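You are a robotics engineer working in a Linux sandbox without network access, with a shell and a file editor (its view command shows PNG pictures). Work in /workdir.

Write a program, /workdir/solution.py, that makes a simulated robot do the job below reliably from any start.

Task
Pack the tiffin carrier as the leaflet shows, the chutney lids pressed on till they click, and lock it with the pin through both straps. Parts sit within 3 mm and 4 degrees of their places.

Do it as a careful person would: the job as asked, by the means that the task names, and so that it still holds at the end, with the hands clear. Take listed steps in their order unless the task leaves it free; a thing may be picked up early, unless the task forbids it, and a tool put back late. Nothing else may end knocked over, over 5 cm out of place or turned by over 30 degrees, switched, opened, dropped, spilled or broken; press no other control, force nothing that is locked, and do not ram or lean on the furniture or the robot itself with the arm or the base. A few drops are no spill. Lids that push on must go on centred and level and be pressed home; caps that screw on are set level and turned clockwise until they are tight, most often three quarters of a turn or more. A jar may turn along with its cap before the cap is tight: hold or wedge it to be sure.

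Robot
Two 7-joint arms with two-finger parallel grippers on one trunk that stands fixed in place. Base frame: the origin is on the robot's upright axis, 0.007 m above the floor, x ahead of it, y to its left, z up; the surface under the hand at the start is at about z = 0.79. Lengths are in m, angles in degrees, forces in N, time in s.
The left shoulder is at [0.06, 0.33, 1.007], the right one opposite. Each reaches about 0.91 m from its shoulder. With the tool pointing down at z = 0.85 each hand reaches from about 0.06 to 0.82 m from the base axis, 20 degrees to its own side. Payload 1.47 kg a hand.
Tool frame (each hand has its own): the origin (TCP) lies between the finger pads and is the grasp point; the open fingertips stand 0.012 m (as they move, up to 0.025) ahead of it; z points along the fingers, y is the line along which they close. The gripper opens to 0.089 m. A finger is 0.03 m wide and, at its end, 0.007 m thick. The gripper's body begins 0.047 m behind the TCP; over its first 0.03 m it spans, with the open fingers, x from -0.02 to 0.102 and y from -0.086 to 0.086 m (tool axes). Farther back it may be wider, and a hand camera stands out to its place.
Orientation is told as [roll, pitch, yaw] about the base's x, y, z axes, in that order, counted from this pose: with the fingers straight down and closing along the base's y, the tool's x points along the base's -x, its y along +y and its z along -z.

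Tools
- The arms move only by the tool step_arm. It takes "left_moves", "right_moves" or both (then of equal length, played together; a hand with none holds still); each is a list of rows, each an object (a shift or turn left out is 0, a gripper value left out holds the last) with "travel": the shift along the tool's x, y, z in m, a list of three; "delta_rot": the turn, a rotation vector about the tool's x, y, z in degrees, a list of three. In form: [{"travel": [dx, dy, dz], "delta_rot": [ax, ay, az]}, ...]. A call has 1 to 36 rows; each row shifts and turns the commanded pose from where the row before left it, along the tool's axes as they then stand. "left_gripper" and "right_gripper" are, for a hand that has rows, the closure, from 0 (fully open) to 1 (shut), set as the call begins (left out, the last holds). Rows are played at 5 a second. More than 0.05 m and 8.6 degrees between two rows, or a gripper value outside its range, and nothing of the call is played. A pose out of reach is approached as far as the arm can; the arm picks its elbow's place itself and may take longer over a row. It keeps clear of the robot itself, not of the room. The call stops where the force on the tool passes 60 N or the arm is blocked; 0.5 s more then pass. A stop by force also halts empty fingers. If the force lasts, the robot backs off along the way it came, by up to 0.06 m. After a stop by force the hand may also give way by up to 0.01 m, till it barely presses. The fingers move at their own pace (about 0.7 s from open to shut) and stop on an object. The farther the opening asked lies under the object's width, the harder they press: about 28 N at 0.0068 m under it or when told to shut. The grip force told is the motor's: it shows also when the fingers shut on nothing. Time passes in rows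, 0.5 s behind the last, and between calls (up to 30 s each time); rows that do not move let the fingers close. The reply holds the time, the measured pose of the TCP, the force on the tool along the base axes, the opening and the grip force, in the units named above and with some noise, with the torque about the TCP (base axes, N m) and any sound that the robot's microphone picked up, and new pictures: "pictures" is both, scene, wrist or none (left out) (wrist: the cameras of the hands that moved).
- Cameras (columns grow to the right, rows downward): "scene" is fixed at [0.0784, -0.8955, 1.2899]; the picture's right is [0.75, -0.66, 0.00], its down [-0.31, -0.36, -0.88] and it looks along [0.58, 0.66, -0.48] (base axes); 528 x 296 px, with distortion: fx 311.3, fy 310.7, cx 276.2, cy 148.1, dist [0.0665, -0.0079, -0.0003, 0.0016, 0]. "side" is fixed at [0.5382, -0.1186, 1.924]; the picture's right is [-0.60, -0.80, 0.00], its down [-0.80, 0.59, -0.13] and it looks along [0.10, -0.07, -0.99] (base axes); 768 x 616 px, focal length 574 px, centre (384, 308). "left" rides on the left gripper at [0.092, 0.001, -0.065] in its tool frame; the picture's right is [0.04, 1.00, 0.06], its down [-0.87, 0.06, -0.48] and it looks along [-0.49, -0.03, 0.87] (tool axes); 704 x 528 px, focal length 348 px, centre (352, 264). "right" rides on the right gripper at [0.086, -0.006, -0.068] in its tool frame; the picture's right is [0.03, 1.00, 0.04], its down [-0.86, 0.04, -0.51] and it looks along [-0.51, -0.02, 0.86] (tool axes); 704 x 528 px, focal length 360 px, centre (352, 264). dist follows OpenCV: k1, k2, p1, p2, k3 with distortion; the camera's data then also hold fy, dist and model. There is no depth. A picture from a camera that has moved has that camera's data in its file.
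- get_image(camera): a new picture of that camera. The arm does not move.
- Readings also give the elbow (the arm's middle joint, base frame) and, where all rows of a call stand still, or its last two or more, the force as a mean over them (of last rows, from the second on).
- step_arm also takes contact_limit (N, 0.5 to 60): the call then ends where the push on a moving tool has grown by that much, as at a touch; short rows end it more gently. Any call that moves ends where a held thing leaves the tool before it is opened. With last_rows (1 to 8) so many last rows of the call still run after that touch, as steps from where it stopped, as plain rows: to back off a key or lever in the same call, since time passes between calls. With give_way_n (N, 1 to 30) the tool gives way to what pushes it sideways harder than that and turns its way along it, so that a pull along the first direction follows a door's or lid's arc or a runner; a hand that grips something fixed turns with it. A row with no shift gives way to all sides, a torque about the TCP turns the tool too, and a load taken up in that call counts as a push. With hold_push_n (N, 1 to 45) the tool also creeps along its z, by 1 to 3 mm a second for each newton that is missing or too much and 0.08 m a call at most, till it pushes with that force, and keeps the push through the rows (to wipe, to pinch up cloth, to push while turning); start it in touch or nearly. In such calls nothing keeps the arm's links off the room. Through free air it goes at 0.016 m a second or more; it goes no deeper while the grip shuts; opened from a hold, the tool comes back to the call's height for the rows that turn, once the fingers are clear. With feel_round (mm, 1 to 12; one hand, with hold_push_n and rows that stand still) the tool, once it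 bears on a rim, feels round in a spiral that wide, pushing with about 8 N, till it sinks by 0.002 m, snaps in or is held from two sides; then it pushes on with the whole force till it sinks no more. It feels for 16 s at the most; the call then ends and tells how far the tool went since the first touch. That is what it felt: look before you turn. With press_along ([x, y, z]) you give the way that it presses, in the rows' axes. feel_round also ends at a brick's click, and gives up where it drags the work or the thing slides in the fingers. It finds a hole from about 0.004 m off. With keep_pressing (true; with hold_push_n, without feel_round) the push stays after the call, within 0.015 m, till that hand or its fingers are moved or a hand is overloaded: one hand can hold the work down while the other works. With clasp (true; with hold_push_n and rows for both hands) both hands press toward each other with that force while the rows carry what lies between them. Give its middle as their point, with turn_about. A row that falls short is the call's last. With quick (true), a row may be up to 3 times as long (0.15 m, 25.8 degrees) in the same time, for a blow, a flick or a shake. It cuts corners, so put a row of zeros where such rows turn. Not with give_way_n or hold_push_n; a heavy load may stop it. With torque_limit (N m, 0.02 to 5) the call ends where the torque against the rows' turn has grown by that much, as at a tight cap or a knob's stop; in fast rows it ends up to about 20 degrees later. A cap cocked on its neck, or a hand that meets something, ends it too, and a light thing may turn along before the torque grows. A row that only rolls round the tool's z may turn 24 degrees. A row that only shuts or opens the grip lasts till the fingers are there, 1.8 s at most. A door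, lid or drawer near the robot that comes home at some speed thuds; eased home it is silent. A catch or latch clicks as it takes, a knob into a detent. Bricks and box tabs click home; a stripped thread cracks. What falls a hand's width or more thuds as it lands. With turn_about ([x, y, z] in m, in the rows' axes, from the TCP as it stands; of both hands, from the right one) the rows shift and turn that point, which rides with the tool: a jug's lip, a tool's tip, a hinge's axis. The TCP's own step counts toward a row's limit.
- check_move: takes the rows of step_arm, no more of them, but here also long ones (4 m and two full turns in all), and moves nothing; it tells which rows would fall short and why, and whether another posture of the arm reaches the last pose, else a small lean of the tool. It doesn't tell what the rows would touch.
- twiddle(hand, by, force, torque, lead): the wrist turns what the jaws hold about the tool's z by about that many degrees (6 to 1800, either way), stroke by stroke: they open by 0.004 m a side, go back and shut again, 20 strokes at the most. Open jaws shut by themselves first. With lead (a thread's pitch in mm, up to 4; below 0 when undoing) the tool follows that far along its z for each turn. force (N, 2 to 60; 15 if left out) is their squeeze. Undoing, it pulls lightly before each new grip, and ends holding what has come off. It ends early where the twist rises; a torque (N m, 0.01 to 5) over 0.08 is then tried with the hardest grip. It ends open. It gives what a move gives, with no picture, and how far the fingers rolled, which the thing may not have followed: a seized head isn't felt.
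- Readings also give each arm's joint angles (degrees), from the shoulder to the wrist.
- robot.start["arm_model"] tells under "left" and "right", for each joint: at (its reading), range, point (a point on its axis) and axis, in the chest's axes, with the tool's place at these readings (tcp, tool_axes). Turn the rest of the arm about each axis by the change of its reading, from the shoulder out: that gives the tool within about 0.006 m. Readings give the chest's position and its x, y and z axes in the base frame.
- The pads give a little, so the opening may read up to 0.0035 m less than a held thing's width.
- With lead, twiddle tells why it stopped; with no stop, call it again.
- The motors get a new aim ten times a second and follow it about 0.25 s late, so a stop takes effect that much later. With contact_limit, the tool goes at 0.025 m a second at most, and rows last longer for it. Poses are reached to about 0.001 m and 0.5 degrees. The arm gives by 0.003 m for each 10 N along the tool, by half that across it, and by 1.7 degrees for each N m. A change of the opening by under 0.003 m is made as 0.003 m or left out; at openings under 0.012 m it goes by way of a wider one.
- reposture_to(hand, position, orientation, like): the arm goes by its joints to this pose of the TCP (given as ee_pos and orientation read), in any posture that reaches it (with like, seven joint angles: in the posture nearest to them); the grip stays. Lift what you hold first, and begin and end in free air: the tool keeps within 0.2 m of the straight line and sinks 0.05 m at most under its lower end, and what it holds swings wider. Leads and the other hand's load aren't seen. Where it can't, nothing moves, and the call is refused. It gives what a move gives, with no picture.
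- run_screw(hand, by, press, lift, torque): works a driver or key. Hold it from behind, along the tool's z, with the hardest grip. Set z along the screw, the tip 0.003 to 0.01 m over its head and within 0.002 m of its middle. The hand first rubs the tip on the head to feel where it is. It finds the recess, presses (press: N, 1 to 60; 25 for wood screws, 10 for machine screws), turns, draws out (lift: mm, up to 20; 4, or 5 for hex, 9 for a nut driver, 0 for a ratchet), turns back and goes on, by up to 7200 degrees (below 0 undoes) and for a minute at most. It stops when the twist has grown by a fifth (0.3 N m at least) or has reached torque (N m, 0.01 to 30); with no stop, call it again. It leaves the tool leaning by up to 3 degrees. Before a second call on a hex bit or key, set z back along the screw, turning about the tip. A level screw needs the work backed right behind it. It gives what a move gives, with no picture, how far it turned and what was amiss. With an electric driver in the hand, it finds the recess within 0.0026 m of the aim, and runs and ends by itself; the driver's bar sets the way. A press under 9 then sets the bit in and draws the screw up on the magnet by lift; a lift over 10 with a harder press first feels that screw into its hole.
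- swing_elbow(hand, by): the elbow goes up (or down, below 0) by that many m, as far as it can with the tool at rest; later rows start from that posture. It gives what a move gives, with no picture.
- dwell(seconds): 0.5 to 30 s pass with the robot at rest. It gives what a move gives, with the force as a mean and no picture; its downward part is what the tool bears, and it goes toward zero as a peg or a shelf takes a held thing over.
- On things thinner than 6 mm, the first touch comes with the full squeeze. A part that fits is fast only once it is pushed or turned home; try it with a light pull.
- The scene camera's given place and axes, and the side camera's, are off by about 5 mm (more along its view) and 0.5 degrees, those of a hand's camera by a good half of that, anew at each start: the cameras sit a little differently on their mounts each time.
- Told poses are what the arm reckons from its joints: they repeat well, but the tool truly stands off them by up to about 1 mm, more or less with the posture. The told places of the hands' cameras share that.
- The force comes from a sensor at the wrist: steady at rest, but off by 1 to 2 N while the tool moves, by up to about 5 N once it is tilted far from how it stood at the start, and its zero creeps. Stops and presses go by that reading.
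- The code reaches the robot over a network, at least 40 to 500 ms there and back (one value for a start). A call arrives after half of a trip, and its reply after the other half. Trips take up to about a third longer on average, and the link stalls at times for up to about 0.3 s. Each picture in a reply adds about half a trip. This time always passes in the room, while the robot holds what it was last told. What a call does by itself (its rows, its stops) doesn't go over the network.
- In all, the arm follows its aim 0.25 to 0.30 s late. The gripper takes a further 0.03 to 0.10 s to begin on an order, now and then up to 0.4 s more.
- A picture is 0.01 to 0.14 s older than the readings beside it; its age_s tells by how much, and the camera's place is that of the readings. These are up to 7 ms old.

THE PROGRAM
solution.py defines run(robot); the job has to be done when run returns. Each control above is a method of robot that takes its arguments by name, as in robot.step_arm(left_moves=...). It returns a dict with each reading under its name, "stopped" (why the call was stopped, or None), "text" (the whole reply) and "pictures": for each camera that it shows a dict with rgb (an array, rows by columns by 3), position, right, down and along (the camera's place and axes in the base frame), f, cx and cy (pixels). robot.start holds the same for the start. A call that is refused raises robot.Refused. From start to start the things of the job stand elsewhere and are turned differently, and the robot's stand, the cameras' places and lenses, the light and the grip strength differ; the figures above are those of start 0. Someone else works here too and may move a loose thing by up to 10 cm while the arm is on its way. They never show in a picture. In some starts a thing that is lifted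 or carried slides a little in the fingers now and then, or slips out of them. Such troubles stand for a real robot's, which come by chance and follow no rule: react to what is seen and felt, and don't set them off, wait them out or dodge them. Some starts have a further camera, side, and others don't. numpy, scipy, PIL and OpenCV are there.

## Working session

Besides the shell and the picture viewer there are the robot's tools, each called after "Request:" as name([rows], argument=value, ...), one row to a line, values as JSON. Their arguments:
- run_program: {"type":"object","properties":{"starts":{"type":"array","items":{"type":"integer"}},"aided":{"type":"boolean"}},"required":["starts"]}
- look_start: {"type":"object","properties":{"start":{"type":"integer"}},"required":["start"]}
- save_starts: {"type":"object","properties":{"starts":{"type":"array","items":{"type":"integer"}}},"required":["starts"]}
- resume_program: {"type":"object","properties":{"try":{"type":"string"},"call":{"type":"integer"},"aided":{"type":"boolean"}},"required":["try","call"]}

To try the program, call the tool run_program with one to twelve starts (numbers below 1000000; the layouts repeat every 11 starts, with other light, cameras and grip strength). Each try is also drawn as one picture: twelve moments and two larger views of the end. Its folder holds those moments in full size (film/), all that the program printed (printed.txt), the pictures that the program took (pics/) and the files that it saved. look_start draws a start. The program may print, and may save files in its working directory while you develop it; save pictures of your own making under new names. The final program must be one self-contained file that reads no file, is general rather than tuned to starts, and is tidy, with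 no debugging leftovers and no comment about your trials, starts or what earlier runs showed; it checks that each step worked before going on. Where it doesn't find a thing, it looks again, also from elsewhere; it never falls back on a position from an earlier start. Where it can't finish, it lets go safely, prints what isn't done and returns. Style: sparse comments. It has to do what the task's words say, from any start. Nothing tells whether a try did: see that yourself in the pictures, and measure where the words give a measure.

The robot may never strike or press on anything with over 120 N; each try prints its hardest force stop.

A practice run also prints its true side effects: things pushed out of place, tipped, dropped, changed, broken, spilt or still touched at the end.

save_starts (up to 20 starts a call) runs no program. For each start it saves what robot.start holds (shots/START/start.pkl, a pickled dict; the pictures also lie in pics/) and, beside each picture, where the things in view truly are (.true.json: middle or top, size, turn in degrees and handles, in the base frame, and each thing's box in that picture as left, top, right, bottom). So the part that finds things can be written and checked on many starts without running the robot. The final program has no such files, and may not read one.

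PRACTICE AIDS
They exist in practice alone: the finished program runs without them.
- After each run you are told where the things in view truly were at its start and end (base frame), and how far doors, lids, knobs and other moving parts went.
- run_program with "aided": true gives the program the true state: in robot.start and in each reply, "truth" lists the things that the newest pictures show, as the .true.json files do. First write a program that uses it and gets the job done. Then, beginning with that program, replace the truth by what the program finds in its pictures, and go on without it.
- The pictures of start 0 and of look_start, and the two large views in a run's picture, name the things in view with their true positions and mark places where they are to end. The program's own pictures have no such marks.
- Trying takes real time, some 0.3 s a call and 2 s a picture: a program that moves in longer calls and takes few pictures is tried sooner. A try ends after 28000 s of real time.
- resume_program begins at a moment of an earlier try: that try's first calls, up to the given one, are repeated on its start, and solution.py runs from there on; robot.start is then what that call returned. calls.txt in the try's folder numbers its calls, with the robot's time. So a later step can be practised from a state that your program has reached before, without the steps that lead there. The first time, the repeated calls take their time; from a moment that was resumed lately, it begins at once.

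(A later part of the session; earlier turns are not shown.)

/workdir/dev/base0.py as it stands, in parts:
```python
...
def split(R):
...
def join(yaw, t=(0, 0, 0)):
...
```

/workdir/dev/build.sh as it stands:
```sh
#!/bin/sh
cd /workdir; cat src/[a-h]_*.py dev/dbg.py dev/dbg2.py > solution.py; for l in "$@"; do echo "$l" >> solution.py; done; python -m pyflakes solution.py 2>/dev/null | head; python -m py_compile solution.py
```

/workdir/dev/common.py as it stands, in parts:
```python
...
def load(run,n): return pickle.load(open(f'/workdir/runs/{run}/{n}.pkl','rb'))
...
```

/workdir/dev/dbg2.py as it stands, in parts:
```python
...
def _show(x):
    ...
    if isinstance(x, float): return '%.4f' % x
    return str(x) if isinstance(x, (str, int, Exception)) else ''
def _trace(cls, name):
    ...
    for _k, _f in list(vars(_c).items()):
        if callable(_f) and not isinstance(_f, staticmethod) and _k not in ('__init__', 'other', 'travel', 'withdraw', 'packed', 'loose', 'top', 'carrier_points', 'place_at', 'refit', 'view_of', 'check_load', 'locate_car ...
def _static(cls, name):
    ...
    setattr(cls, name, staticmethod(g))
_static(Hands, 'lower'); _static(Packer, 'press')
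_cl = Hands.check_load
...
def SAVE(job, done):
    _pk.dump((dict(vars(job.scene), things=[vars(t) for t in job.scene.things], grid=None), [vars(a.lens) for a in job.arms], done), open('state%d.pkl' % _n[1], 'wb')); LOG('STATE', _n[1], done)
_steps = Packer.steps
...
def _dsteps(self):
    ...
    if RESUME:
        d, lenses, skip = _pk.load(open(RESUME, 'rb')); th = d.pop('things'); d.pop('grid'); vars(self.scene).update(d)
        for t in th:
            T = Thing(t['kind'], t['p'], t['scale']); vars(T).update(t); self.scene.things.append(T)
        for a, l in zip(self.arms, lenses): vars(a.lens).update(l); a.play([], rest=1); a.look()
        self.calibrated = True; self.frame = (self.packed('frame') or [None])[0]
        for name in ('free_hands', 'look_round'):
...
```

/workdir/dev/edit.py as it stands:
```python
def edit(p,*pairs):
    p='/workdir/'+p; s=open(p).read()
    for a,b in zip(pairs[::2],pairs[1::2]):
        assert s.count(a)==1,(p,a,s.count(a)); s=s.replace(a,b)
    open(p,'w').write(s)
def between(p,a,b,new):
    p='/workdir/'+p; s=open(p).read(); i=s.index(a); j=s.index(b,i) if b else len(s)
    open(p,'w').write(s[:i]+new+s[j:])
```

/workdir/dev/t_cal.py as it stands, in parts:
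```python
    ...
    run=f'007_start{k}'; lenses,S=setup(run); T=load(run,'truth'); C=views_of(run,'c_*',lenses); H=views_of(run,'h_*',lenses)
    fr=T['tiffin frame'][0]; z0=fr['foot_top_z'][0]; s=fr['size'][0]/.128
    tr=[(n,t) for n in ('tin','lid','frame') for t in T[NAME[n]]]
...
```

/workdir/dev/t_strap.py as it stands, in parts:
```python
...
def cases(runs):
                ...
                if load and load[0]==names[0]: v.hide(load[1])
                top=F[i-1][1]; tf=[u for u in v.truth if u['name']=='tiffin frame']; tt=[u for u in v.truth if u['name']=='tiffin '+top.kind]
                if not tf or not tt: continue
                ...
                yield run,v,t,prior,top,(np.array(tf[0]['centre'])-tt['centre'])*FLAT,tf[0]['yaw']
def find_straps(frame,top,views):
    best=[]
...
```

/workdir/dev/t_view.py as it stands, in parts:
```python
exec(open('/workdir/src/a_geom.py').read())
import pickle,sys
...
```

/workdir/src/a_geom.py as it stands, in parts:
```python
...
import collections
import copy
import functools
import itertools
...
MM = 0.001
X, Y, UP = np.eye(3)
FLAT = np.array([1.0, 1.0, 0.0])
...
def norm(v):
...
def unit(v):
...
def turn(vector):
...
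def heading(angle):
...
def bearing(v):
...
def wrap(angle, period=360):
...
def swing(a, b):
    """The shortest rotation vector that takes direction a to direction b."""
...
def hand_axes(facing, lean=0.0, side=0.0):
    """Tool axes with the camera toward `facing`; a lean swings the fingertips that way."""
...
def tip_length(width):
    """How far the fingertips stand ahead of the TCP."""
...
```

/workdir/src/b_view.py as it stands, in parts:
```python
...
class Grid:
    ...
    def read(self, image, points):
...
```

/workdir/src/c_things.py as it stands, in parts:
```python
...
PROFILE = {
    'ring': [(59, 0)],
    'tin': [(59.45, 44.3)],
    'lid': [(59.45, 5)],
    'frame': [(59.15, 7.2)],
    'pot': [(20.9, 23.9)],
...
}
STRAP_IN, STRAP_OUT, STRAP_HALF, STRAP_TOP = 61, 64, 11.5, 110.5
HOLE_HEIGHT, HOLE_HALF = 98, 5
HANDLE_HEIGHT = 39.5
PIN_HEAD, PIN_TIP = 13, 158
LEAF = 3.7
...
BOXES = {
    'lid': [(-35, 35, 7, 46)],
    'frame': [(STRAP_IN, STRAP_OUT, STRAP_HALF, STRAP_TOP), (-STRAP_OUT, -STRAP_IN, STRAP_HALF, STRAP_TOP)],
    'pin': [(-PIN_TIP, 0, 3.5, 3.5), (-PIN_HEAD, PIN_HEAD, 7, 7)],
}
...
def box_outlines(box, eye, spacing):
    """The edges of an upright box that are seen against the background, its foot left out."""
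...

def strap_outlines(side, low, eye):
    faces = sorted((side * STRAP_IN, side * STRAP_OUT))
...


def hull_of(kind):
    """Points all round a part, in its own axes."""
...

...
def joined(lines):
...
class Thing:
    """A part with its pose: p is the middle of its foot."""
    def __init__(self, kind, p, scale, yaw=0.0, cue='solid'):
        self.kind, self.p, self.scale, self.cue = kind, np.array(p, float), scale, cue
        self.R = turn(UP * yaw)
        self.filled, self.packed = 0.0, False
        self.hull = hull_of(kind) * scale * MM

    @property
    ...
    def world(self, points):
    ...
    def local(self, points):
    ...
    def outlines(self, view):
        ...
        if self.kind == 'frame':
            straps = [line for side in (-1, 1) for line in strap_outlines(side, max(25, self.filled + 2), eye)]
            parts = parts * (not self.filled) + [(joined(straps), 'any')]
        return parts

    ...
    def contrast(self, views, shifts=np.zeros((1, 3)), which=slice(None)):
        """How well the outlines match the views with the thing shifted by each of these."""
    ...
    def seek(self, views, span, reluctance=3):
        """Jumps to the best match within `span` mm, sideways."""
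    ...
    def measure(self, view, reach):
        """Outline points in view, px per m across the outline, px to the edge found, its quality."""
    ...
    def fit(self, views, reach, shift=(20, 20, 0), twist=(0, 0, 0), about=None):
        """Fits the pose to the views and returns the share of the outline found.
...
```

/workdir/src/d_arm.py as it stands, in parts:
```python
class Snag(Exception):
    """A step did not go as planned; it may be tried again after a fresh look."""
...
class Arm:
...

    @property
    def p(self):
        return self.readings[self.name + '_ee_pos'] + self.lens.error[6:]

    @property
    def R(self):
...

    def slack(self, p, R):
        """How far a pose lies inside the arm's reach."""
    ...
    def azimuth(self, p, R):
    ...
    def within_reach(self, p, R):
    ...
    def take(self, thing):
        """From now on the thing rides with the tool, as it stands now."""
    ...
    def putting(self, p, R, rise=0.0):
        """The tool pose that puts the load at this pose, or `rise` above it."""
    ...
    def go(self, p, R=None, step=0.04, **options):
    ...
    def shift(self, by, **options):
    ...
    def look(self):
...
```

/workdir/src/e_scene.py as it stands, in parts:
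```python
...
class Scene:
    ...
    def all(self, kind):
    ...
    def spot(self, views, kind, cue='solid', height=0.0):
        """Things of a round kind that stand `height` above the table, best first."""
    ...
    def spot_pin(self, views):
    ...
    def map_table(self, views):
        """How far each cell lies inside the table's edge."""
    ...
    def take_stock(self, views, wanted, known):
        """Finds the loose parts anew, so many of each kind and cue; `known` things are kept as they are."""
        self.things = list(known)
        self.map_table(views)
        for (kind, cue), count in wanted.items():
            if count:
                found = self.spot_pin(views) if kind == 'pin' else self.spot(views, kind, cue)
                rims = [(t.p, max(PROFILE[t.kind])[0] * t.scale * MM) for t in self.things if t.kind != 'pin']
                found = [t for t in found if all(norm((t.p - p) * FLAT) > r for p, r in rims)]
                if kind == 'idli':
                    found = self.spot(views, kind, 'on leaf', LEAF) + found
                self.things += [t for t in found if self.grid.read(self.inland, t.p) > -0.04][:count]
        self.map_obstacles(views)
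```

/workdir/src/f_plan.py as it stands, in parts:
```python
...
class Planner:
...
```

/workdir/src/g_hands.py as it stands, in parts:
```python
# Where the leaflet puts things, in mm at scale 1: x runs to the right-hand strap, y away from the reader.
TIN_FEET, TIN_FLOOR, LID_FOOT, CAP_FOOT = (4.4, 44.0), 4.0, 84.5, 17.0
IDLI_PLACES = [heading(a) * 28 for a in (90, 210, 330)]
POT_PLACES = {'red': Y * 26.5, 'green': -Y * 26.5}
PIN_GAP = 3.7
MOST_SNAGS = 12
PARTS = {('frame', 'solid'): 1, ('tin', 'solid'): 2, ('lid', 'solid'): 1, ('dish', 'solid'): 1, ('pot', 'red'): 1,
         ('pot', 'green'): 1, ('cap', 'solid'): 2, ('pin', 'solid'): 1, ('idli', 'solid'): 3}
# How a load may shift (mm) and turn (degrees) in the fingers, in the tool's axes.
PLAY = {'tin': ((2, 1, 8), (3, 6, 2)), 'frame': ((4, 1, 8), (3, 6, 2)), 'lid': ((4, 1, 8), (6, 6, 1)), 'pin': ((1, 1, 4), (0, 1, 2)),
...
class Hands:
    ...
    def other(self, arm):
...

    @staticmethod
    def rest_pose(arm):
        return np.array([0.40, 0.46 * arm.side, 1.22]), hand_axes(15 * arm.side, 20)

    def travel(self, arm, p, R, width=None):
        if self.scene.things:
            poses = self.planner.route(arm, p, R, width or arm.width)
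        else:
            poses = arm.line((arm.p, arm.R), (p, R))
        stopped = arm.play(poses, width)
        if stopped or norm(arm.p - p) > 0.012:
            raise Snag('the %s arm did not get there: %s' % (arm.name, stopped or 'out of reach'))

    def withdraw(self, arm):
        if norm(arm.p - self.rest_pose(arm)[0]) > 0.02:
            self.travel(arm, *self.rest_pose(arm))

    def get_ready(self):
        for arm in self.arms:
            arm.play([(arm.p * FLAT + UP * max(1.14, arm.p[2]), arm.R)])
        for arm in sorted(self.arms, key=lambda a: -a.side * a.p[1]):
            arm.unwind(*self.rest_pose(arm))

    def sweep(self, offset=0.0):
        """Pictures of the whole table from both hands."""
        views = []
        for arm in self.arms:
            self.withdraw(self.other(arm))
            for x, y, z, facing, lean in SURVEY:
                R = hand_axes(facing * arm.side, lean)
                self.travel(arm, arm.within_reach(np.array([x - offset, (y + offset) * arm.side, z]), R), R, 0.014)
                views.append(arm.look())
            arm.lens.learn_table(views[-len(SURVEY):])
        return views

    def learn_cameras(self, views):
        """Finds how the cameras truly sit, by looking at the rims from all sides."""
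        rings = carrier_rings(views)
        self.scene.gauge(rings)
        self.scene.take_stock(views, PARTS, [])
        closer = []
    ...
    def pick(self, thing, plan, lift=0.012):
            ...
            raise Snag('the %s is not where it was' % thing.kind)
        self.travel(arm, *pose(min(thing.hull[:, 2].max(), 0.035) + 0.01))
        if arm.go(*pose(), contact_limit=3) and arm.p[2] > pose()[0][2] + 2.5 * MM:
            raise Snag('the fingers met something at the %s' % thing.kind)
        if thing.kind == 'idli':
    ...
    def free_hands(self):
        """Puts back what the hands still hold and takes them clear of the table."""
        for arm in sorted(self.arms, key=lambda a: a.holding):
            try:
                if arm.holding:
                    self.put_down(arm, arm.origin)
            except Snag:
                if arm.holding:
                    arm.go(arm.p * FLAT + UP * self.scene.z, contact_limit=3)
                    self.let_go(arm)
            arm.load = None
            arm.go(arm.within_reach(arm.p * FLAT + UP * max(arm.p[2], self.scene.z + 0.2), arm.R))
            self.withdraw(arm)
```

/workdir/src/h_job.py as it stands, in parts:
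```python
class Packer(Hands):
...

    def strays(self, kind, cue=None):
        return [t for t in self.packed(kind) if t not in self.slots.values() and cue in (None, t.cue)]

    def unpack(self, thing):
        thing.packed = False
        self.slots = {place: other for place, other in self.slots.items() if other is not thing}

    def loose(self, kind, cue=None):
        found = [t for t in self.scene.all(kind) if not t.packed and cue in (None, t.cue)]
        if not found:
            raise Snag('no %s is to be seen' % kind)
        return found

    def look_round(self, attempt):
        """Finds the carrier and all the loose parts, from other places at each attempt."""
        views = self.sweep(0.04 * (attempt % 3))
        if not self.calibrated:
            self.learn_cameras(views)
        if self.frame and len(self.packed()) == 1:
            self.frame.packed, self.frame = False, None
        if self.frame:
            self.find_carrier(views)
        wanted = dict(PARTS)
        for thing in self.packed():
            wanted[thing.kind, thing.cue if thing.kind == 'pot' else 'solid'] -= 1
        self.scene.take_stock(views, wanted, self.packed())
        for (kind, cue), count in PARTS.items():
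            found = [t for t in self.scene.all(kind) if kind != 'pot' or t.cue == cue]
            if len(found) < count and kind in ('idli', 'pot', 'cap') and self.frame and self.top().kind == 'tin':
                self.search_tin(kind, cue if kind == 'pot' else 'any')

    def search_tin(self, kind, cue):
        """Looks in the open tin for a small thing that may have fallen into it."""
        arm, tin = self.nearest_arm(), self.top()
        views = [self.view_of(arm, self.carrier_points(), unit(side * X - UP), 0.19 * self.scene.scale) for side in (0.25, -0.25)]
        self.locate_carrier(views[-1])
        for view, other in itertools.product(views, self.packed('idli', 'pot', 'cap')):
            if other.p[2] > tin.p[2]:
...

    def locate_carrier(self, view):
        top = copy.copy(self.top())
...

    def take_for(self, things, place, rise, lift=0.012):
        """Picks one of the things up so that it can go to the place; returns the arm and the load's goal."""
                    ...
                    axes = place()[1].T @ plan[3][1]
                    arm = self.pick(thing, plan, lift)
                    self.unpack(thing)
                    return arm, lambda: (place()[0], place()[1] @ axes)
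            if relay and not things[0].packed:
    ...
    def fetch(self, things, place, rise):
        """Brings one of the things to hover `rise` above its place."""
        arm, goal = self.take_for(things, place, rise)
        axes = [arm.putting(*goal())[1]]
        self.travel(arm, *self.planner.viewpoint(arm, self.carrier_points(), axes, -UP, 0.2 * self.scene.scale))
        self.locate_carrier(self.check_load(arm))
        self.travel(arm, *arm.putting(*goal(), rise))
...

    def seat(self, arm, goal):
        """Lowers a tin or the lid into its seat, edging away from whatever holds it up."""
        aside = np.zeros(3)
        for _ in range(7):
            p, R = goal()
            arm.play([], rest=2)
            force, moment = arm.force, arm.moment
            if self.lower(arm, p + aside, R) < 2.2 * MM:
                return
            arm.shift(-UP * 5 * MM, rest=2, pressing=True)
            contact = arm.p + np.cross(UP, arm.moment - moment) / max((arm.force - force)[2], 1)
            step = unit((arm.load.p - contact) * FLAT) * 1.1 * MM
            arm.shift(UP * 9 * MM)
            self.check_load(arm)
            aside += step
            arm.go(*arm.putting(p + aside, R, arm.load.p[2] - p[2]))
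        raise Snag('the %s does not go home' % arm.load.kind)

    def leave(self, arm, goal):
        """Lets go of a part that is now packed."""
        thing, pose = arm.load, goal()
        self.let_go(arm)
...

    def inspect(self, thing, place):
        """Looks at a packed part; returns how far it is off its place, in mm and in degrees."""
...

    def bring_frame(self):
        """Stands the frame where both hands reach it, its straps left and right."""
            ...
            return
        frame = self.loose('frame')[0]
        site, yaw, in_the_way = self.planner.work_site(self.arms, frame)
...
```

View /workdir/v/a.png

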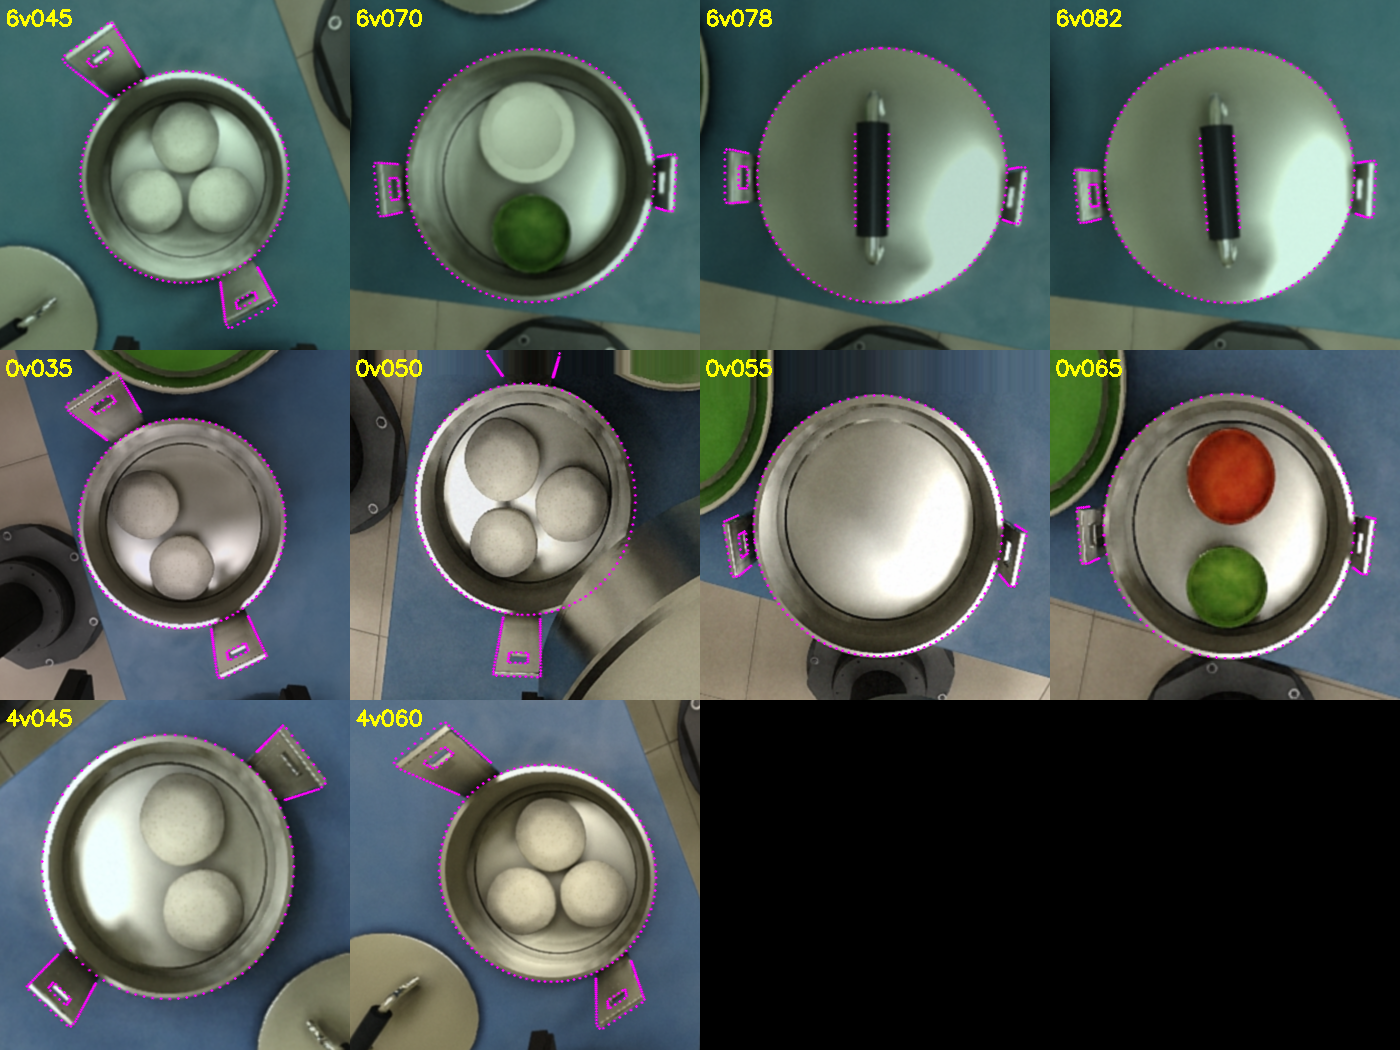

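```bash
cd /workdir && python - <<'EOF'
exec(open('dev/edit.py').read())
between('src/c_things.py','def strap_outlines(','def hull_of','')
edit('src/c_things.py',
'''            straps = [line for side in (-1, 1) for line in strap_outlines(side, max(25, self.filled + 2), eye)]
            parts = parts * (not self.filled) + [(joined(straps), 'any')]
''','''            straps = [line for a, b, half, top in BOXES['frame']
                      for line in box_outlines([[a, -half, max(25, self.filled + 2)], [b, half, top]], eye, 2)]
            # Only their inner faces can be told from the table by colour; the outer ones mirror it.
            parts = parts * (not self.filled) + [(joined(straps), 'solid' if self.filled and norm(eye[:2]) < 60 else 'any')]
''',
'HOLE_HEIGHT, HOLE_HALF = 98, 5','HOLE_HEIGHT = 98')
EOF
cat > dev/t2.py <<'EOF'
src=open('/workdir/dev/t_strap.py').read(); exec(src[:src.index('def find_straps')])
def find_straps(frame,top,view):
    found=[]
    for yaw in np.arange(-9,9.1,1.5):
        twin=copy.copy(frame); twin.R=turn(UP*yaw)@frame.R; twin.p=top.p*FLAT+UP*frame.p[2]
        twin.seek([view],6); twin.fit([view],2,(4,4,0),(0,0,4)); found.append((twin.contrast([view])[0],twin))
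    return max(found,key=lambda f:f[0])
rows=[]
for run,v,t,prior,top,d,yaw in cases(sys.argv[1:]):
    if norm(t.local(v.eye)[:2])>50: continue
    t0=time.time(); sh,n=find_straps(prior,top,v)
    e=lambda u:np.r_[((u.p-top.p-d)@t.R*1e3)[:2],wrap(u.yaw-yaw)]
    rows.append(np.r_[e(t),e(n),sh,(d@t.R*1e3)[:2],len(n.measure(v,.001)[0])])
    if abs(rows[-1][3:6]).max()>1.3 or sh<.6: print(run[4:],v.name,rows[-1].round(1),yaw)
rows=np.array(rows); print(len(rows),np.sqrt((rows**2).mean(0)).round(2),rows[:,6].min(),time.time()-t0)
for run,ns in(('012_start6',(56,60,66,74,78,82,88)),('012_start0',(54,58,63,66,70))):
    for n in ns:
        T=load(run,'v%03d'%n)['truth']; f=[u for u in T if u['name']=='tiffin frame']
        if f: f=f[0]; s=f['size'][0]/.128; print(run[-1],n,round(s,3),[(u['name'][-7:],round((u['foot_top_z'][0]-f['foot_top_z'][0])/s*1e3,1),round((u['foot_top_z'][1]-f['foot_top_z'][0])/s*1e3,1)) for u in T if norm(np.subtract(u['centre'],f['centre'])[:2])<.05 and u['name']not in('idli',)])
EOF
python dev/t2.py 012_start6 012_start0 012_start4
```

```text
start6 v043 [  0.3  -0.2  -0.5   2.2  -0.3  -0.2   0.9   0.   -1.  148. ] -90.0
start6 v045 [  0.3  -0.2  -0.6   1.5  -0.2  -0.3   1.    0.   -1.  148. ] -90.0
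start6 v049 [ 0.  -0.6 -0.4  1.5 -0.6 -0.2  0.9  0.   0.  76. ] -90.0
start6 v078 [ 2.  -4.1  2.6  1.5 -0.7 -0.3  0.9 -2.1 -1.9 72. ] -90.0
43 [  0.82   1.44   1.06   0.7    0.55   0.46   0.89   0.85   1.39 114.83] 0.7198282190271326 0.1619887351989746
6 56 0.992 [('n frame', 0.0, 110.9), ('fin tin', 44.3, 89.7), ('fin tin', 4.0, 49.4), ('ney pot', 48.4, 72.6)]
6 60 0.992 [('n frame', 0.0, 110.9), ('fin tin', 44.3, 89.7), ('fin tin', 4.0, 49.4), ('ney pot', 180.4, 204.6), ('ney pot', 48.4, 72.6)]
6 66 0.992 [('n frame', 0.0, 110.9), ('fin tin', 44.3, 89.7), ('fin tin', 4.0, 49.4), ('ney pot', 48.4, 72.6), ('ney pot', 48.4, 72.6), ('pot lid', 65.5, 75.6)]
6 74 0.992 [('n frame', 0.0, 110.9), ('fin tin', 44.3, 89.7), ('fin tin', 4.0, 49.4), ('ney pot', 48.4, 72.6), ('ney pot', 48.4, 72.6), ('pot lid', 65.5, 75.6), ('pot lid', 65.5, 75.6)]
6 78 0.992 [('n frame', 0.0, 110.9), ('fin tin', 44.3, 89.7), ('fin tin', 4.0, 49.4), ('ney pot', 48.4, 72.6), ('ney pot', 48.4, 72.6), ('fin lid', 85.7, 132.0), ('pot lid', 65.5, 75.6), ('pot lid', 65.5, 75.6)]
6 82 0.992 [('n frame', 0.0, 110.9), ('fin tin', 44.3, 89.7), ('fin tin', 4.0, 49.4), ('ney pot', 48.4, 72.6), ('ney pot', 48.4, 72.6), ('fin lid', 85.7, 132.0), ('pot lid', 65.5, 75.6), ('pot lid', 65.5, 75.6)]
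6 88 0.992 [('n frame', 0.0, 110.9), ('fin tin', 44.3, 89.7), ('fin tin', 4.0, 49.4), ('ney pot', 48.4, 72.6), ('ney pot', 48.4, 72.6), ('fin lid', 85.7, 132.0), ('ing pin', 90.7, 104.8), ('pot lid', 65.5, 75.6), ('pot lid', 65.5, 75.6)]
0 54 1.297 [('n frame', 0.0, 110.3), ('fin tin', 4.6, 49.3), ('fin tin', 44.7, 89.4)]
0 58 1.297 [('n frame', 0.0, 110.3), ('fin tin', 4.6, 49.3), ('fin tin', 44.7, 89.4), ('ney pot', 47.8, 72.5)]
0 63 1.297 [('n frame', 0.0, 110.3), ('fin tin', 4.6, 49.3), ('fin tin', 44.7, 89.4), ('ney pot', 47.8, 72.5), ('ney pot', 47.8, 72.5)]
0 66 1.297 [('n frame', 0.0, 110.3), ('fin tin', 4.6, 49.3), ('fin tin', 44.7, 89.4), ('ney pot', 47.8, 72.5), ('ney pot', 47.8, 72.5), ('pot lid', 121.8, 132.6)]
0 70 1.297 [('n frame', 0.0, 110.3), ('fin tin', 4.6, 49.3), ('fin tin', 44.7, 89.4), ('ney pot', 47.8, 72.5), ('ney pot', 47.8, 72.5)]
```

```bash
cd /workdir && python - <<'EOF'
s=open('dev/t2.py').read(); s=s[:s.index('rows=[]')]+'''
rows={}
for run,v,t,prior,top,d,yaw in cases(sys.argv[1:]):
    if norm(t.local(v.eye)[:2])>50: continue
    sh,n=find_straps(prior,top,v); P,g,o,q=n.measure(v,.002); L=n.local(P); m=o/norm(g)*1e3/n.scale
    r=[np.median(m[(q>.3)&k&(L[:,0]*sd>0)]) for k in(L[:,2]>110.4,L[:,2]<110.4) for sd in(-1,1)]
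    P,g,o,q=top.measure(v,.002)
    rows.setdefault((run,v.hand,round(n.filled,-1)),[]).append(r+[np.median((o/norm(g))[q>.3])*1e3])
for k,r in rows.items(): print(k,len(r),np.nanmedian(r,0).round(2))
'''
open('dev/t3.py','w').write(s)
EOF
python -W ignore dev/t3.py 012_start6 012_start0 012_start4
```

```text
('012_start6', 'right', np.float64(50.0)) 1 [-0.39 -0.22 -0.19 -0.53 -0.07]
('012_start6', 'left', np.float64(50.0)) 5 [-0.19 -0.53 -0.19 -0.06 -0.14]
('012_start6', 'left', np.float64(90.0)) 7 [-0.03 -1.18 -0.16 -0.12 -0.02]
('012_start6', 'right', np.float64(90.0)) 7 [-0.32 -0.26 -0.18 -0.28  0.06]
('012_start0', 'right', np.float64(50.0)) 2 [-0.23  0.02 -0.12  0.1   0.05]
('012_start0', 'left', np.float64(50.0)) 5 [-0.09 -0.09 -0.23 -0.34  0.1 ]
('012_start0', 'right', np.float64(90.0)) 7 [-0.16 -0.16 -0.11 -0.1   0.17]
('012_start0', 'left', np.float64(90.0)) 1 [-0.12 -0.11 -0.24  0.14  0.23]
('012_start4', 'right', np.float64(50.0)) 3 [-0.45 -0.15 -0.29 -0.11 -0.1 ]
('012_start4', 'left', np.float64(50.0)) 5 [-0.14 -1.17 -0.39 -0.15 -0.39]
```

```bash
cd /workdir && cp src/h_job.py dev/old_h_job.py && python - <<'EOF'
exec(open('dev/edit.py').read())
edit('src/c_things.py','61, 64, 11.5, 110.5','61, 64, 11.3, 110.3',
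'''        self.R = turn(UP * yaw)
        self.filled, self.packed = 0.0, False
''','''        self.R = turn(UP * yaw)
        self.name = cue + ' pot' if kind == 'pot' else kind
        self.filled, self.packed = 0.0, False
''')
edit('src/e_scene.py','''        """Finds the loose parts anew, so many of each kind and cue; `known` things are kept as they are."""
        self.things = list(known)
        self.map_table(views)
        for (kind, cue), count in wanted.items():
            if count:
                found = self.spot_pin(views) if kind == 'pin' else self.spot(views, kind, cue)
                rims = [(t.p, max(PROFILE[t.kind])[0] * t.scale * MM) for t in self.things if t.kind != 'pin']
                found = [t for t in found if all(norm((t.p - p) * FLAT) > r for p, r in rims)]
                if kind == 'idli':
                    found = self.spot(views, kind, 'on leaf', LEAF) + found
                self.things += [t for t in found if self.grid.read(self.inland, t.p) > -0.04][:count]
''','''        """Finds the loose parts anew, so many of each name; `known` things are kept as they are."""
        self.things = list(known)
        self.map_table(views)
        for name, count in wanted.items():
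            found = self.spot_pin(views) if name == 'pin' else self.spot(views, *name.split()[::-1])
            rims = [(t.p, max(PROFILE[t.kind])[0] * t.scale * MM) for t in self.things if t.kind != 'pin']
            found = [t for t in found if all(norm((t.p - p) * FLAT) > r for p, r in rims)]
            if name == 'idli':
                found = self.spot(views, name, 'on leaf', LEAF) + found
            self.things += [t for t in found if self.grid.read(self.inland, t.p) > -0.04][:count]
''')
between('src/g_hands.py','TIN_FEET, TIN_FLOOR','IDLI_PLACES','TIN_FEET, TIN_FLOOR, LID_FOOT, CAP_FOOT = (4.5, 44.6), 3.6, 85.0, 17.1\n')
between('src/g_hands.py','PARTS = ','# How a load',"""PARTS = collections.Counter({'frame': 1, 'tin': 2, 'lid': 1, 'dish': 1, 'red pot': 1, 'green pot': 1, 'cap': 2, 'pin': 1, 'idli': 3})\n""")
between('src/g_hands.py','    def travel(','    def withdraw','''    def travel(self, arm, p, R, width=None):
        for _ in range(2):
            if self.scene.things:
                stopped = arm.play(self.planner.route(arm, p, R, arm.width if width is None else width), width)
            else:
                stopped = arm.go(p, R, width=width)
            if stopped:
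                raise Snag('the %s arm was stopped: %s' % (arm.name, stopped))
            if norm(arm.p - p) < 0.012:
                return
        raise Snag('the %s arm does not reach' % arm.name)

''')
edit('src/g_hands.py','''        self.travel(arm, *pose(min(thing.hull[:, 2].max(), 0.035) + 0.01))
''','''        self.travel(arm, *pose(min(thing.hull[:, 2].max(), 0.035) + 0.01))
        self.refit(copy.copy(thing), arm.look())
''')
between('src/h_job.py','    def strays(','    def search_tin','''    def unpack(self, thing):
        thing.packed = False
        self.slots = {place: other for place, other in self.slots.items() if other is not thing}

    def spare(self, name):
        """The parts of this name that have no place yet; first any that fell into the carrier."""
        found = [t for t in self.scene.things if t.name == name and t not in self.slots.values()]
        if not found:
            raise Snag('no %s is to be seen' % name)
        return [t for t in found if t.packed] or found

    def missing(self, things):
        return PARTS - collections.Counter(t.name for t in {*things, *self.slots.values()})

    def look_round(self, attempt):
        """Finds the carrier and all the loose parts, from other places at each attempt."""
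        views = self.sweep(0.04 * (attempt % 3))
        if not self.calibrated:
            self.learn_cameras(views)
        if self.frame and len(self.packed()) == 1:
            self.frame.packed, self.frame = False, None
        if self.frame:
            self.find_carrier(views)
        self.scene.take_stock(views, self.missing(self.packed()), self.packed())
        if self.frame:
            self.look_down(self.nearest_arm())
            for name in self.missing(self.scene.things):
                if name.endswith(('idli', 'pot', 'cap')) and self.top().kind == 'tin':
                    self.search_tin(*name.split()[::-1])

''')
edit('src/h_job.py',"def search_tin(self, kind, cue):","def search_tin(self, kind, cue='any'):",
"""for side in (0.25, -0.25)]
        self.locate_carrier(views[-1])
""","""for side in (0.25, -0.25)]
""",
"frame = self.loose('frame')[0]","frame = self.spare('frame')[0]")
between('src/h_job.py','    def locate_carrier(','    def take_for','''    def locate_carrier(self, view, most=0.015):
        top = copy.copy(self.top())
        if not self.refit(top, view) or norm(top.p - self.top().p) > most:
            raise Snag('the carrier is not where it was')
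        self.shift_carrier(top.p - self.top().p)
        self.top().R = top.R

    def look_down(self, arm, also=np.zeros((0, 3)), beside=None):
        """Measures the carrier from straight above, where its straps stand out against the table."""
        if not beside:
            self.withdraw(self.other(arm))
        view = self.view_of(arm, np.r_[self.carrier_points(), also], -UP, 0.19 * self.scene.scale, beside)
        self.locate_carrier(view)
        twins = [copy.copy(self.frame) for _ in range(13)]
        for twin, yaw in zip(twins, np.linspace(-9, 9, 13)):
            twin.p, twin.R = self.top().p * FLAT + UP * twin.p[2], turn(UP * yaw) @ twin.R
            twin.seek([view], 6)
            twin.fit([view], 2, (4, 4, 0), (0, 0, 4))
        match, twin = max(((t.contrast([view])[0], t) for t in twins), key=lambda m: m[0])
        if match < 0.3:
            raise Snag('the carrier has turned')
        self.frame.p, self.frame.R = twin.p, twin.R
        return view

    def place_at(self, point, yaw=0):
        """Tells a place in the carrier as that was last seen; places in a tin share its play in the frame."""
        def place():
            tins = [t for t in self.packed('tin') if 2 < point[2] - self.frame.local(t.p)[2] < 30]
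            play = sum((t.p - self.frame.p) * FLAT for t in tins)
            return self.frame.world(point) + play / 2, self.frame.R @ turn(UP * yaw)
        return place

''')
edit('src/h_job.py','self.locate_carrier(self.check_load(arm))','self.locate_carrier(self.check_load(arm), 0.006 if self.frame.filled else 0.015)')
between('src/h_job.py','    def seat(','    def leave','''    def seat(self, arm, goal):
        """Lowers a tin or the lid into its seat, edging away from whatever holds it up, and centres it."""
        p, R = goal()
        aside = play = (self.top().p - p) * FLAT
        for _ in range(7):
            arm.play([], rest=2)
            force, moment = arm.force, arm.moment
            if self.lower(arm, p + aside, R) > 2 * MM:
                arm.shift(-UP * 5 * MM, rest=2, pressing=True)
                contact = arm.p + np.cross(UP, arm.moment - moment) / max((arm.force - force)[2], 1)
                aside = aside + unit((arm.load.p - contact) * FLAT) * 1.1 * MM
                arm.shift(UP * 5 * MM)
            if arm.p[2] - arm.putting(p, R)[0][2] <= 2 * MM:
                arm.shift(-play)
                return
            arm.shift(UP * 4 * MM)
            self.check_load(arm)
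            arm.go(*arm.putting(p + aside, R, arm.load.p[2] - p[2]))
        raise Snag('the %s does not go home' % arm.load.kind)

''')
between('src/h_job.py','    def inspect(','    def bring_frame','''    def in_place(self, thing, place, within):
        """Looks whether a packed part sits level and within so many mm of its place."""
        arm = self.nearest_arm()
        view = self.look_down(arm)
        if thing.kind in ('tin', 'lid'):
            twin = copy.copy(thing)
            slant = self.view_of(arm, self.carrier_points(), unit(-UP - unit(arm.R[:, 0] * FLAT)), 0.19 * self.scene.scale)
            twin.fit([view, slant], 3, (6, 6, 6), (8, 8, 0))
            if norm(swing(UP, twin.R[:, 2])) > {'tin': 1.5, 'lid': 3}[thing.kind]:
                return False
        elif thing.fit([view], 4, (8, 8, 0)) < 0.4 and not self.refit(thing, view):
            self.unpack(thing)
            raise Snag('the %s is not in the carrier' % thing.name)
        askew = thing.kind == 'lid' and abs(wrap(thing.yaw - self.frame.yaw - 90, 180)) > within
        return not askew and norm((thing.p - place()[0]) * FLAT) < within * MM

    def pack(self, name, point, rise=55, within=1.4):
        """Puts a part in its place and corrects it till it is seen to sit there."""
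        place = self.place_at(point, 90 * (name == 'lid'))
        for attempt in range(5):
            thing = self.slots.get(tuple(point))
            if not thing:
                arm, goal = self.fetch(self.spare(name), place, rise * self.scene.scale * MM)
            elif self.in_place(thing, place, min(within + 0.25 * attempt, 2.6)):
                return
            else:
                arm, goal = self.take_for([thing], place, 0.008, 0.006)
            if name in ('tin', 'lid'):
                self.seat(arm, goal)
            else:
                self.set_down(arm, *goal())
            self.slots[tuple(point)] = self.leave(arm, goal)
        raise Snag('the %s does not stay in its place' % name)

    def pack_idlis(self):
        # Tall straps leave the hand little room at the two front places, so there these are filled first.
        order = -1 if STRAP_TOP * self.scene.scale > 128 else 1
        points = [place + UP * (TIN_FEET[0] + TIN_FLOOR) for place in IDLI_PLACES[::order]]
        for point in points:
            self.pack('idli', point, within=2 if tuple(point) in self.slots else 1.4)
        for point in points[:2]:
            self.pack('idli', point, within=2.1)

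''')
between('src/h_job.py','''    @staticmethod
    def press(''',None,'''    @staticmethod
    def press(arm):
        """Presses straight down till there is a click, making up for how the arm gives, and eases off the same way."""
        p, R, way = arm.p, arm.R, [arm.aim]
        step = -(UP + 0.2 * heading(arm.azimuth(p, R))) * 3 * MM
        while not arm.heard and arm.force[2] < HARDEST_PRESS and norm(arm.p - p) < 6 * MM:
            drift = (p - arm.p + 0.15 * MM * arm.force) * FLAT
            way.append((arm.aim[0] + step + drift, R @ arm.R.T @ arm.aim[1]))
            if arm.play(way[-1:], pressing=True):
                return
        arm.play(way[::-1], pressing=True)

    def set_cap(self, pot):
        """Lays a cap on a pot so that its skirt goes over the rim."""
        mm = self.scene.scale * MM
        arm, goal = self.fetch(self.spare('cap'), lambda: (pot.p + UP * CAP_FOOT * mm, self.frame.R), 0.075)
        pot.fit([arm.view], 3, (8, 8, 0))
        for aside in (0 * X, X, -X, Y, -Y, 2 * X, -2 * X):
            p, R = goal()
            if self.lower(arm, p + arm.R @ aside * FLAT * 1.1 * MM, R) < 5.5 * mm:
                return self.leave(arm, goal)
            arm.shift(UP * 4 * MM)
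            self.check_load(arm)
        raise Snag('the cap does not go on the %s' % pot.name)

    def press_cap(self, cap):
        """Presses the middle of a cap with the shut fingertips; tells whether it is home."""
        arm = self.nearest_arm()
        cap.fit([self.look_down(arm)], 4, (8, 8, 0))
        p = cap.world(UP * CAP_TOP) + UP * tip_length(0)
        axes = [hand_axes(bearing(p - arm.shoulder) + side) for side in (-90, 90)]
        self.travel(arm, p + UP * 0.015, max(axes, key=lambda R: self.planner.gap(p, R, 0, [cap])), 0)
        arm.go(p - UP * 6 * MM, step=2 * MM, contact_limit=2.5)
        arm.heard = ''
        self.press(arm)
        home = bool(arm.heard) or abs(arm.p[2] - p[2]) < 0.8 * MM
        arm.shift(UP * 0.04)
        return home

    def cap_pot(self, name):
        foot = POT_PLACES[name] + UP * (TIN_FEET[1] + TIN_FLOOR)
        pot, point = self.slots[tuple(foot)], foot + UP * CAP_FOOT
        if pot in self.scene.things:
            cap = self.slots[tuple(point)] = self.slots.get(tuple(point)) or self.set_cap(pot)
            if not self.press_cap(cap) and not self.press_cap(cap):
                del self.slots[tuple(point)]
                raise Snag('the cap of the %s does not click' % name)
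            # From here on the cap stands for the closed pot.
            self.scene.things.remove(pot)
        self.pack('cap', point, within=1.8)

    def check_pots(self):
        for name in POT_PLACES:
            self.cap_pot(name)

    def pin_place(self, out=0.0):
        return self.frame.world([STRAP_OUT + PIN_GAP + PIN_HEAD + out, 0, HOLE_HEIGHT]), self.frame.R

    def pin_out(self, pin):
        return self.frame.local(pin.p)[0] - (STRAP_OUT + PIN_GAP + PIN_HEAD)

    def watch_pin(self, arm):
        """The free hand's camera measures how the pin stands to the straps."""
        pin, watcher = arm.load, self.other(arm)
        shaft = pin.world([X * x for x in np.linspace(-PIN_TIP, -100, 8)])
        views = [self.look_down(watcher, shaft, arm),
                 self.view_of(watcher, shaft, self.frame.R @ unit(np.array([0.35, 1, -0.8])), 0.2 * self.scene.scale, arm)]
        pin.cue = 'any'
        if pin.fit(views, 5, (4, 3, 5), (0, 6, 1), (arm.p, pin.R)) < 0.3:
            raise Snag('the pin is not to be seen in the hand')
        arm.take(pin)

    def thread(self, arm):
        """Slides the pin through the straps, feeling round where its tip meets one."""
        for aside in (0 * UP, 0 * UP, UP, -UP, Y, -Y, 2 * UP):
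            self.watch_pin(arm)
            start, end = (arm.putting(*self.pin_place(out)) for out in (self.pin_out(arm.load), 0))
            arm.go(start[0] + self.frame.R @ aside * 1.5 * MM, start[1])
            arm.shift(end[0] - start[0], step=4 * MM, contact_limit=2.5)
            if self.pin_out(arm.load) < 1.5:
                return
            arm.shift(self.frame.R[:, 0] * 0.008)
        raise Snag('the pin does not go through')

    def lock(self):
        for attempt in range(4):
            pin = self.spare('pin')[0]
            if not pin.packed:
                arm, _ = self.take_for([pin], self.pin_place, 0)
                self.travel(arm, *arm.putting(*self.pin_place(PIN_CLEAR)))
                self.check_load(arm)
            elif self.in_place(pin, self.pin_place, 2.1 + 0.25 * attempt):
                return
            else:
                arm, _ = self.take_for([pin], self.pin_place, 0, 0)
            try:
                self.thread(arm)
            except Snag:
                arm.shift(self.frame.R[:, 0] * (PIN_CLEAR - self.pin_out(pin)) * pin.scale * MM, step=0.01)
                raise
            self.leave(arm, self.pin_place)
        raise Snag('the pin does not stay in its place')

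    def steps(self):
        yield 'the frame', self.bring_frame
        yield 'the lower tin', functools.partial(self.pack, 'tin', UP * TIN_FEET[0], 118, 1.9)
        yield 'the idlis', self.pack_idlis
        yield 'the upper tin', functools.partial(self.pack, 'tin', UP * TIN_FEET[1], 79, 1.9)
        for name, point in POT_PLACES.items():
            yield 'the ' + name, functools.partial(self.pack, name, point + UP * (TIN_FEET[1] + TIN_FLOOR))
        for name in POT_PLACES:
            yield 'the lid of the ' + name, functools.partial(self.cap_pot, name)
        yield 'the check of the pots', self.check_pots
        yield 'the lid', functools.partial(self.pack, 'lid', UP * LID_FOOT, 38, 1.9)
        yield 'the pin', self.lock


def run(robot):
    job = Packer(robot)
    to_do = collections.deque(job.steps())
    for attempt in range(MOST_SNAGS):
        try:
            job.free_hands()
            job.look_round(attempt)
            job.bring_frame()
            while to_do:
                to_do[0][1]()
                to_do.popleft()
            break
        except (Snag, robot.Refused) as snag:
            print('Snag:', snag)
    try:
        job.free_hands()
    except (Snag, robot.Refused) as snag:
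        print('The hands could not be taken clear:', snag)
    print('Not done: ' + ', '.join(name for name, _ in to_do) if to_do else 'The carrier is packed and locked.')
''')
edit('src/g_hands.py',"POT_PLACES = {'red': Y * 26.5, 'green': -Y * 26.5}\nPIN_GAP = 3.7\n","POT_PLACES = {'red pot': Y * 26.5, 'green pot': -Y * 26.5}\nPIN_GAP, PIN_CLEAR = 3.7, PIN_TIP - PIN_HEAD + 8\nHARDEST_PRESS = 48\n",
'''        """Puts back what the hands still hold and takes them clear of the table."""
''','''        """Puts back what the hands still hold and takes them clear of the table."""
        if not self.scene.things:
            self.get_ready()
            return
''')
edit('src/c_things.py','HANDLE_HEIGHT = 39.5','HANDLE_HEIGHT, CAP_TOP = 39.5, 10.7')
edit('dev/dbg2.py',"'strays', ","'spare', 'missing', 'pin_place', 'pin_out', 'look_down', ","_static(Hands, 'lower'); _static(Packer, 'press')","_static(Hands, 'lower')",
"[vars(a.lens) for a in job.arms], done)","[vars(a.lens) for a in job.arms], (done, {k: job.scene.things.index(t) if t in job.scene.things else vars(t) for k, t in job.slots.items()}))",
"d, lenses, skip = ","d, lenses, (skip, slots) = ",
"        for a, l in zip(self.arms, lenses): vars(a.lens).update(l); a.play([], rest=1); a.look()\n","""        for k, t in slots.items():
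            self.slots[k] = self.scene.things[t] if isinstance(t, int) else Thing(t['kind'], t['p'], t['scale'], cue=t['cue'])
        for a, l in zip(self.arms, lenses): vars(a.lens).update(l); a.aim = a.p, a.R; a.look()
""",
"    return str(x) if isinstance(x, (str, int, Exception)) else ''","    return str(x) if isinstance(x, (str, int, np.bool_, Exception)) else ''")
EOF
dev/build.sh "MOST_SNAGS = 6"; grep -n "loose(\|strays\|inspect" src/*.py
```

```text
(no output)
```

```bash
cd /workdir && python - <<'EOF'
exec(open('dev/edit.py').read())
between('src/g_hands.py','        for arm in sorted(self.arms, key=lambda a: a.holding):',None,'''        for arm in sorted(self.arms, key=lambda a: a.holding):
            load = arm.load
            with contextlib.suppress(Snag):
                if arm.holding and not load.packed:
                    self.put_down(arm, arm.origin)
            if arm.holding:
                arm.go(arm.p * FLAT + UP * self.scene.z, contact_limit=3)
                self.let_go(arm)
            if load and load.packed:
                load.p, load.R = arm.origin
            arm.load = None
            arm.go(arm.within_reach(arm.p * FLAT + UP * max(arm.p[2], self.scene.z + 0.2), arm.R))
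            self.withdraw(arm)
''')
edit('src/a_geom.py','import copy\n','import contextlib\nimport copy\n')
edit('src/h_job.py','''                    arm = self.pick(thing, plan, lift)
                    self.unpack(thing)
                    return arm, lambda''','''                    return self.pick(thing, plan, lift), lambda''',
'''        arm, goal = self.take_for(things, place, rise)
''','''        arm, goal = self.take_for(things, place, rise)
        self.unpack(arm.load)
''',
'''                arm.shift(self.frame.R[:, 0] * (PIN_CLEAR - self.pin_out(pin)) * pin.scale * MM, step=0.01)
''','''                if not pin.packed:
                    arm.shift(self.frame.R[:, 0] * (PIN_CLEAR - self.pin_out(pin)) * pin.scale * MM, step=0.01)
''',
'''        arm.heard = ''
        self.press(arm)
        home = bool(arm.heard) or''','''        self.press(arm)
        home = arm.clicked or''',
'while not arm.heard and','while not arm.clicked and',
'''        if pot in self.scene.things:
''','''        if pot in self.scene.things:
            for arm in self.arms:
                arm.heard = ''
''')
edit('src/d_arm.py','''    def slack(self''','''    @property
    def clicked(self):
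        return 'snap' in self.heard or 'click' in self.heard

    def slack(self''')
EOF
grep -h "snap" runs/012_start6/log.txt | cut -c120-; dev/build.sh "MOST_SNAGS = 6"
```

```text
q7 34   snap
.2 q7 22   snap
```

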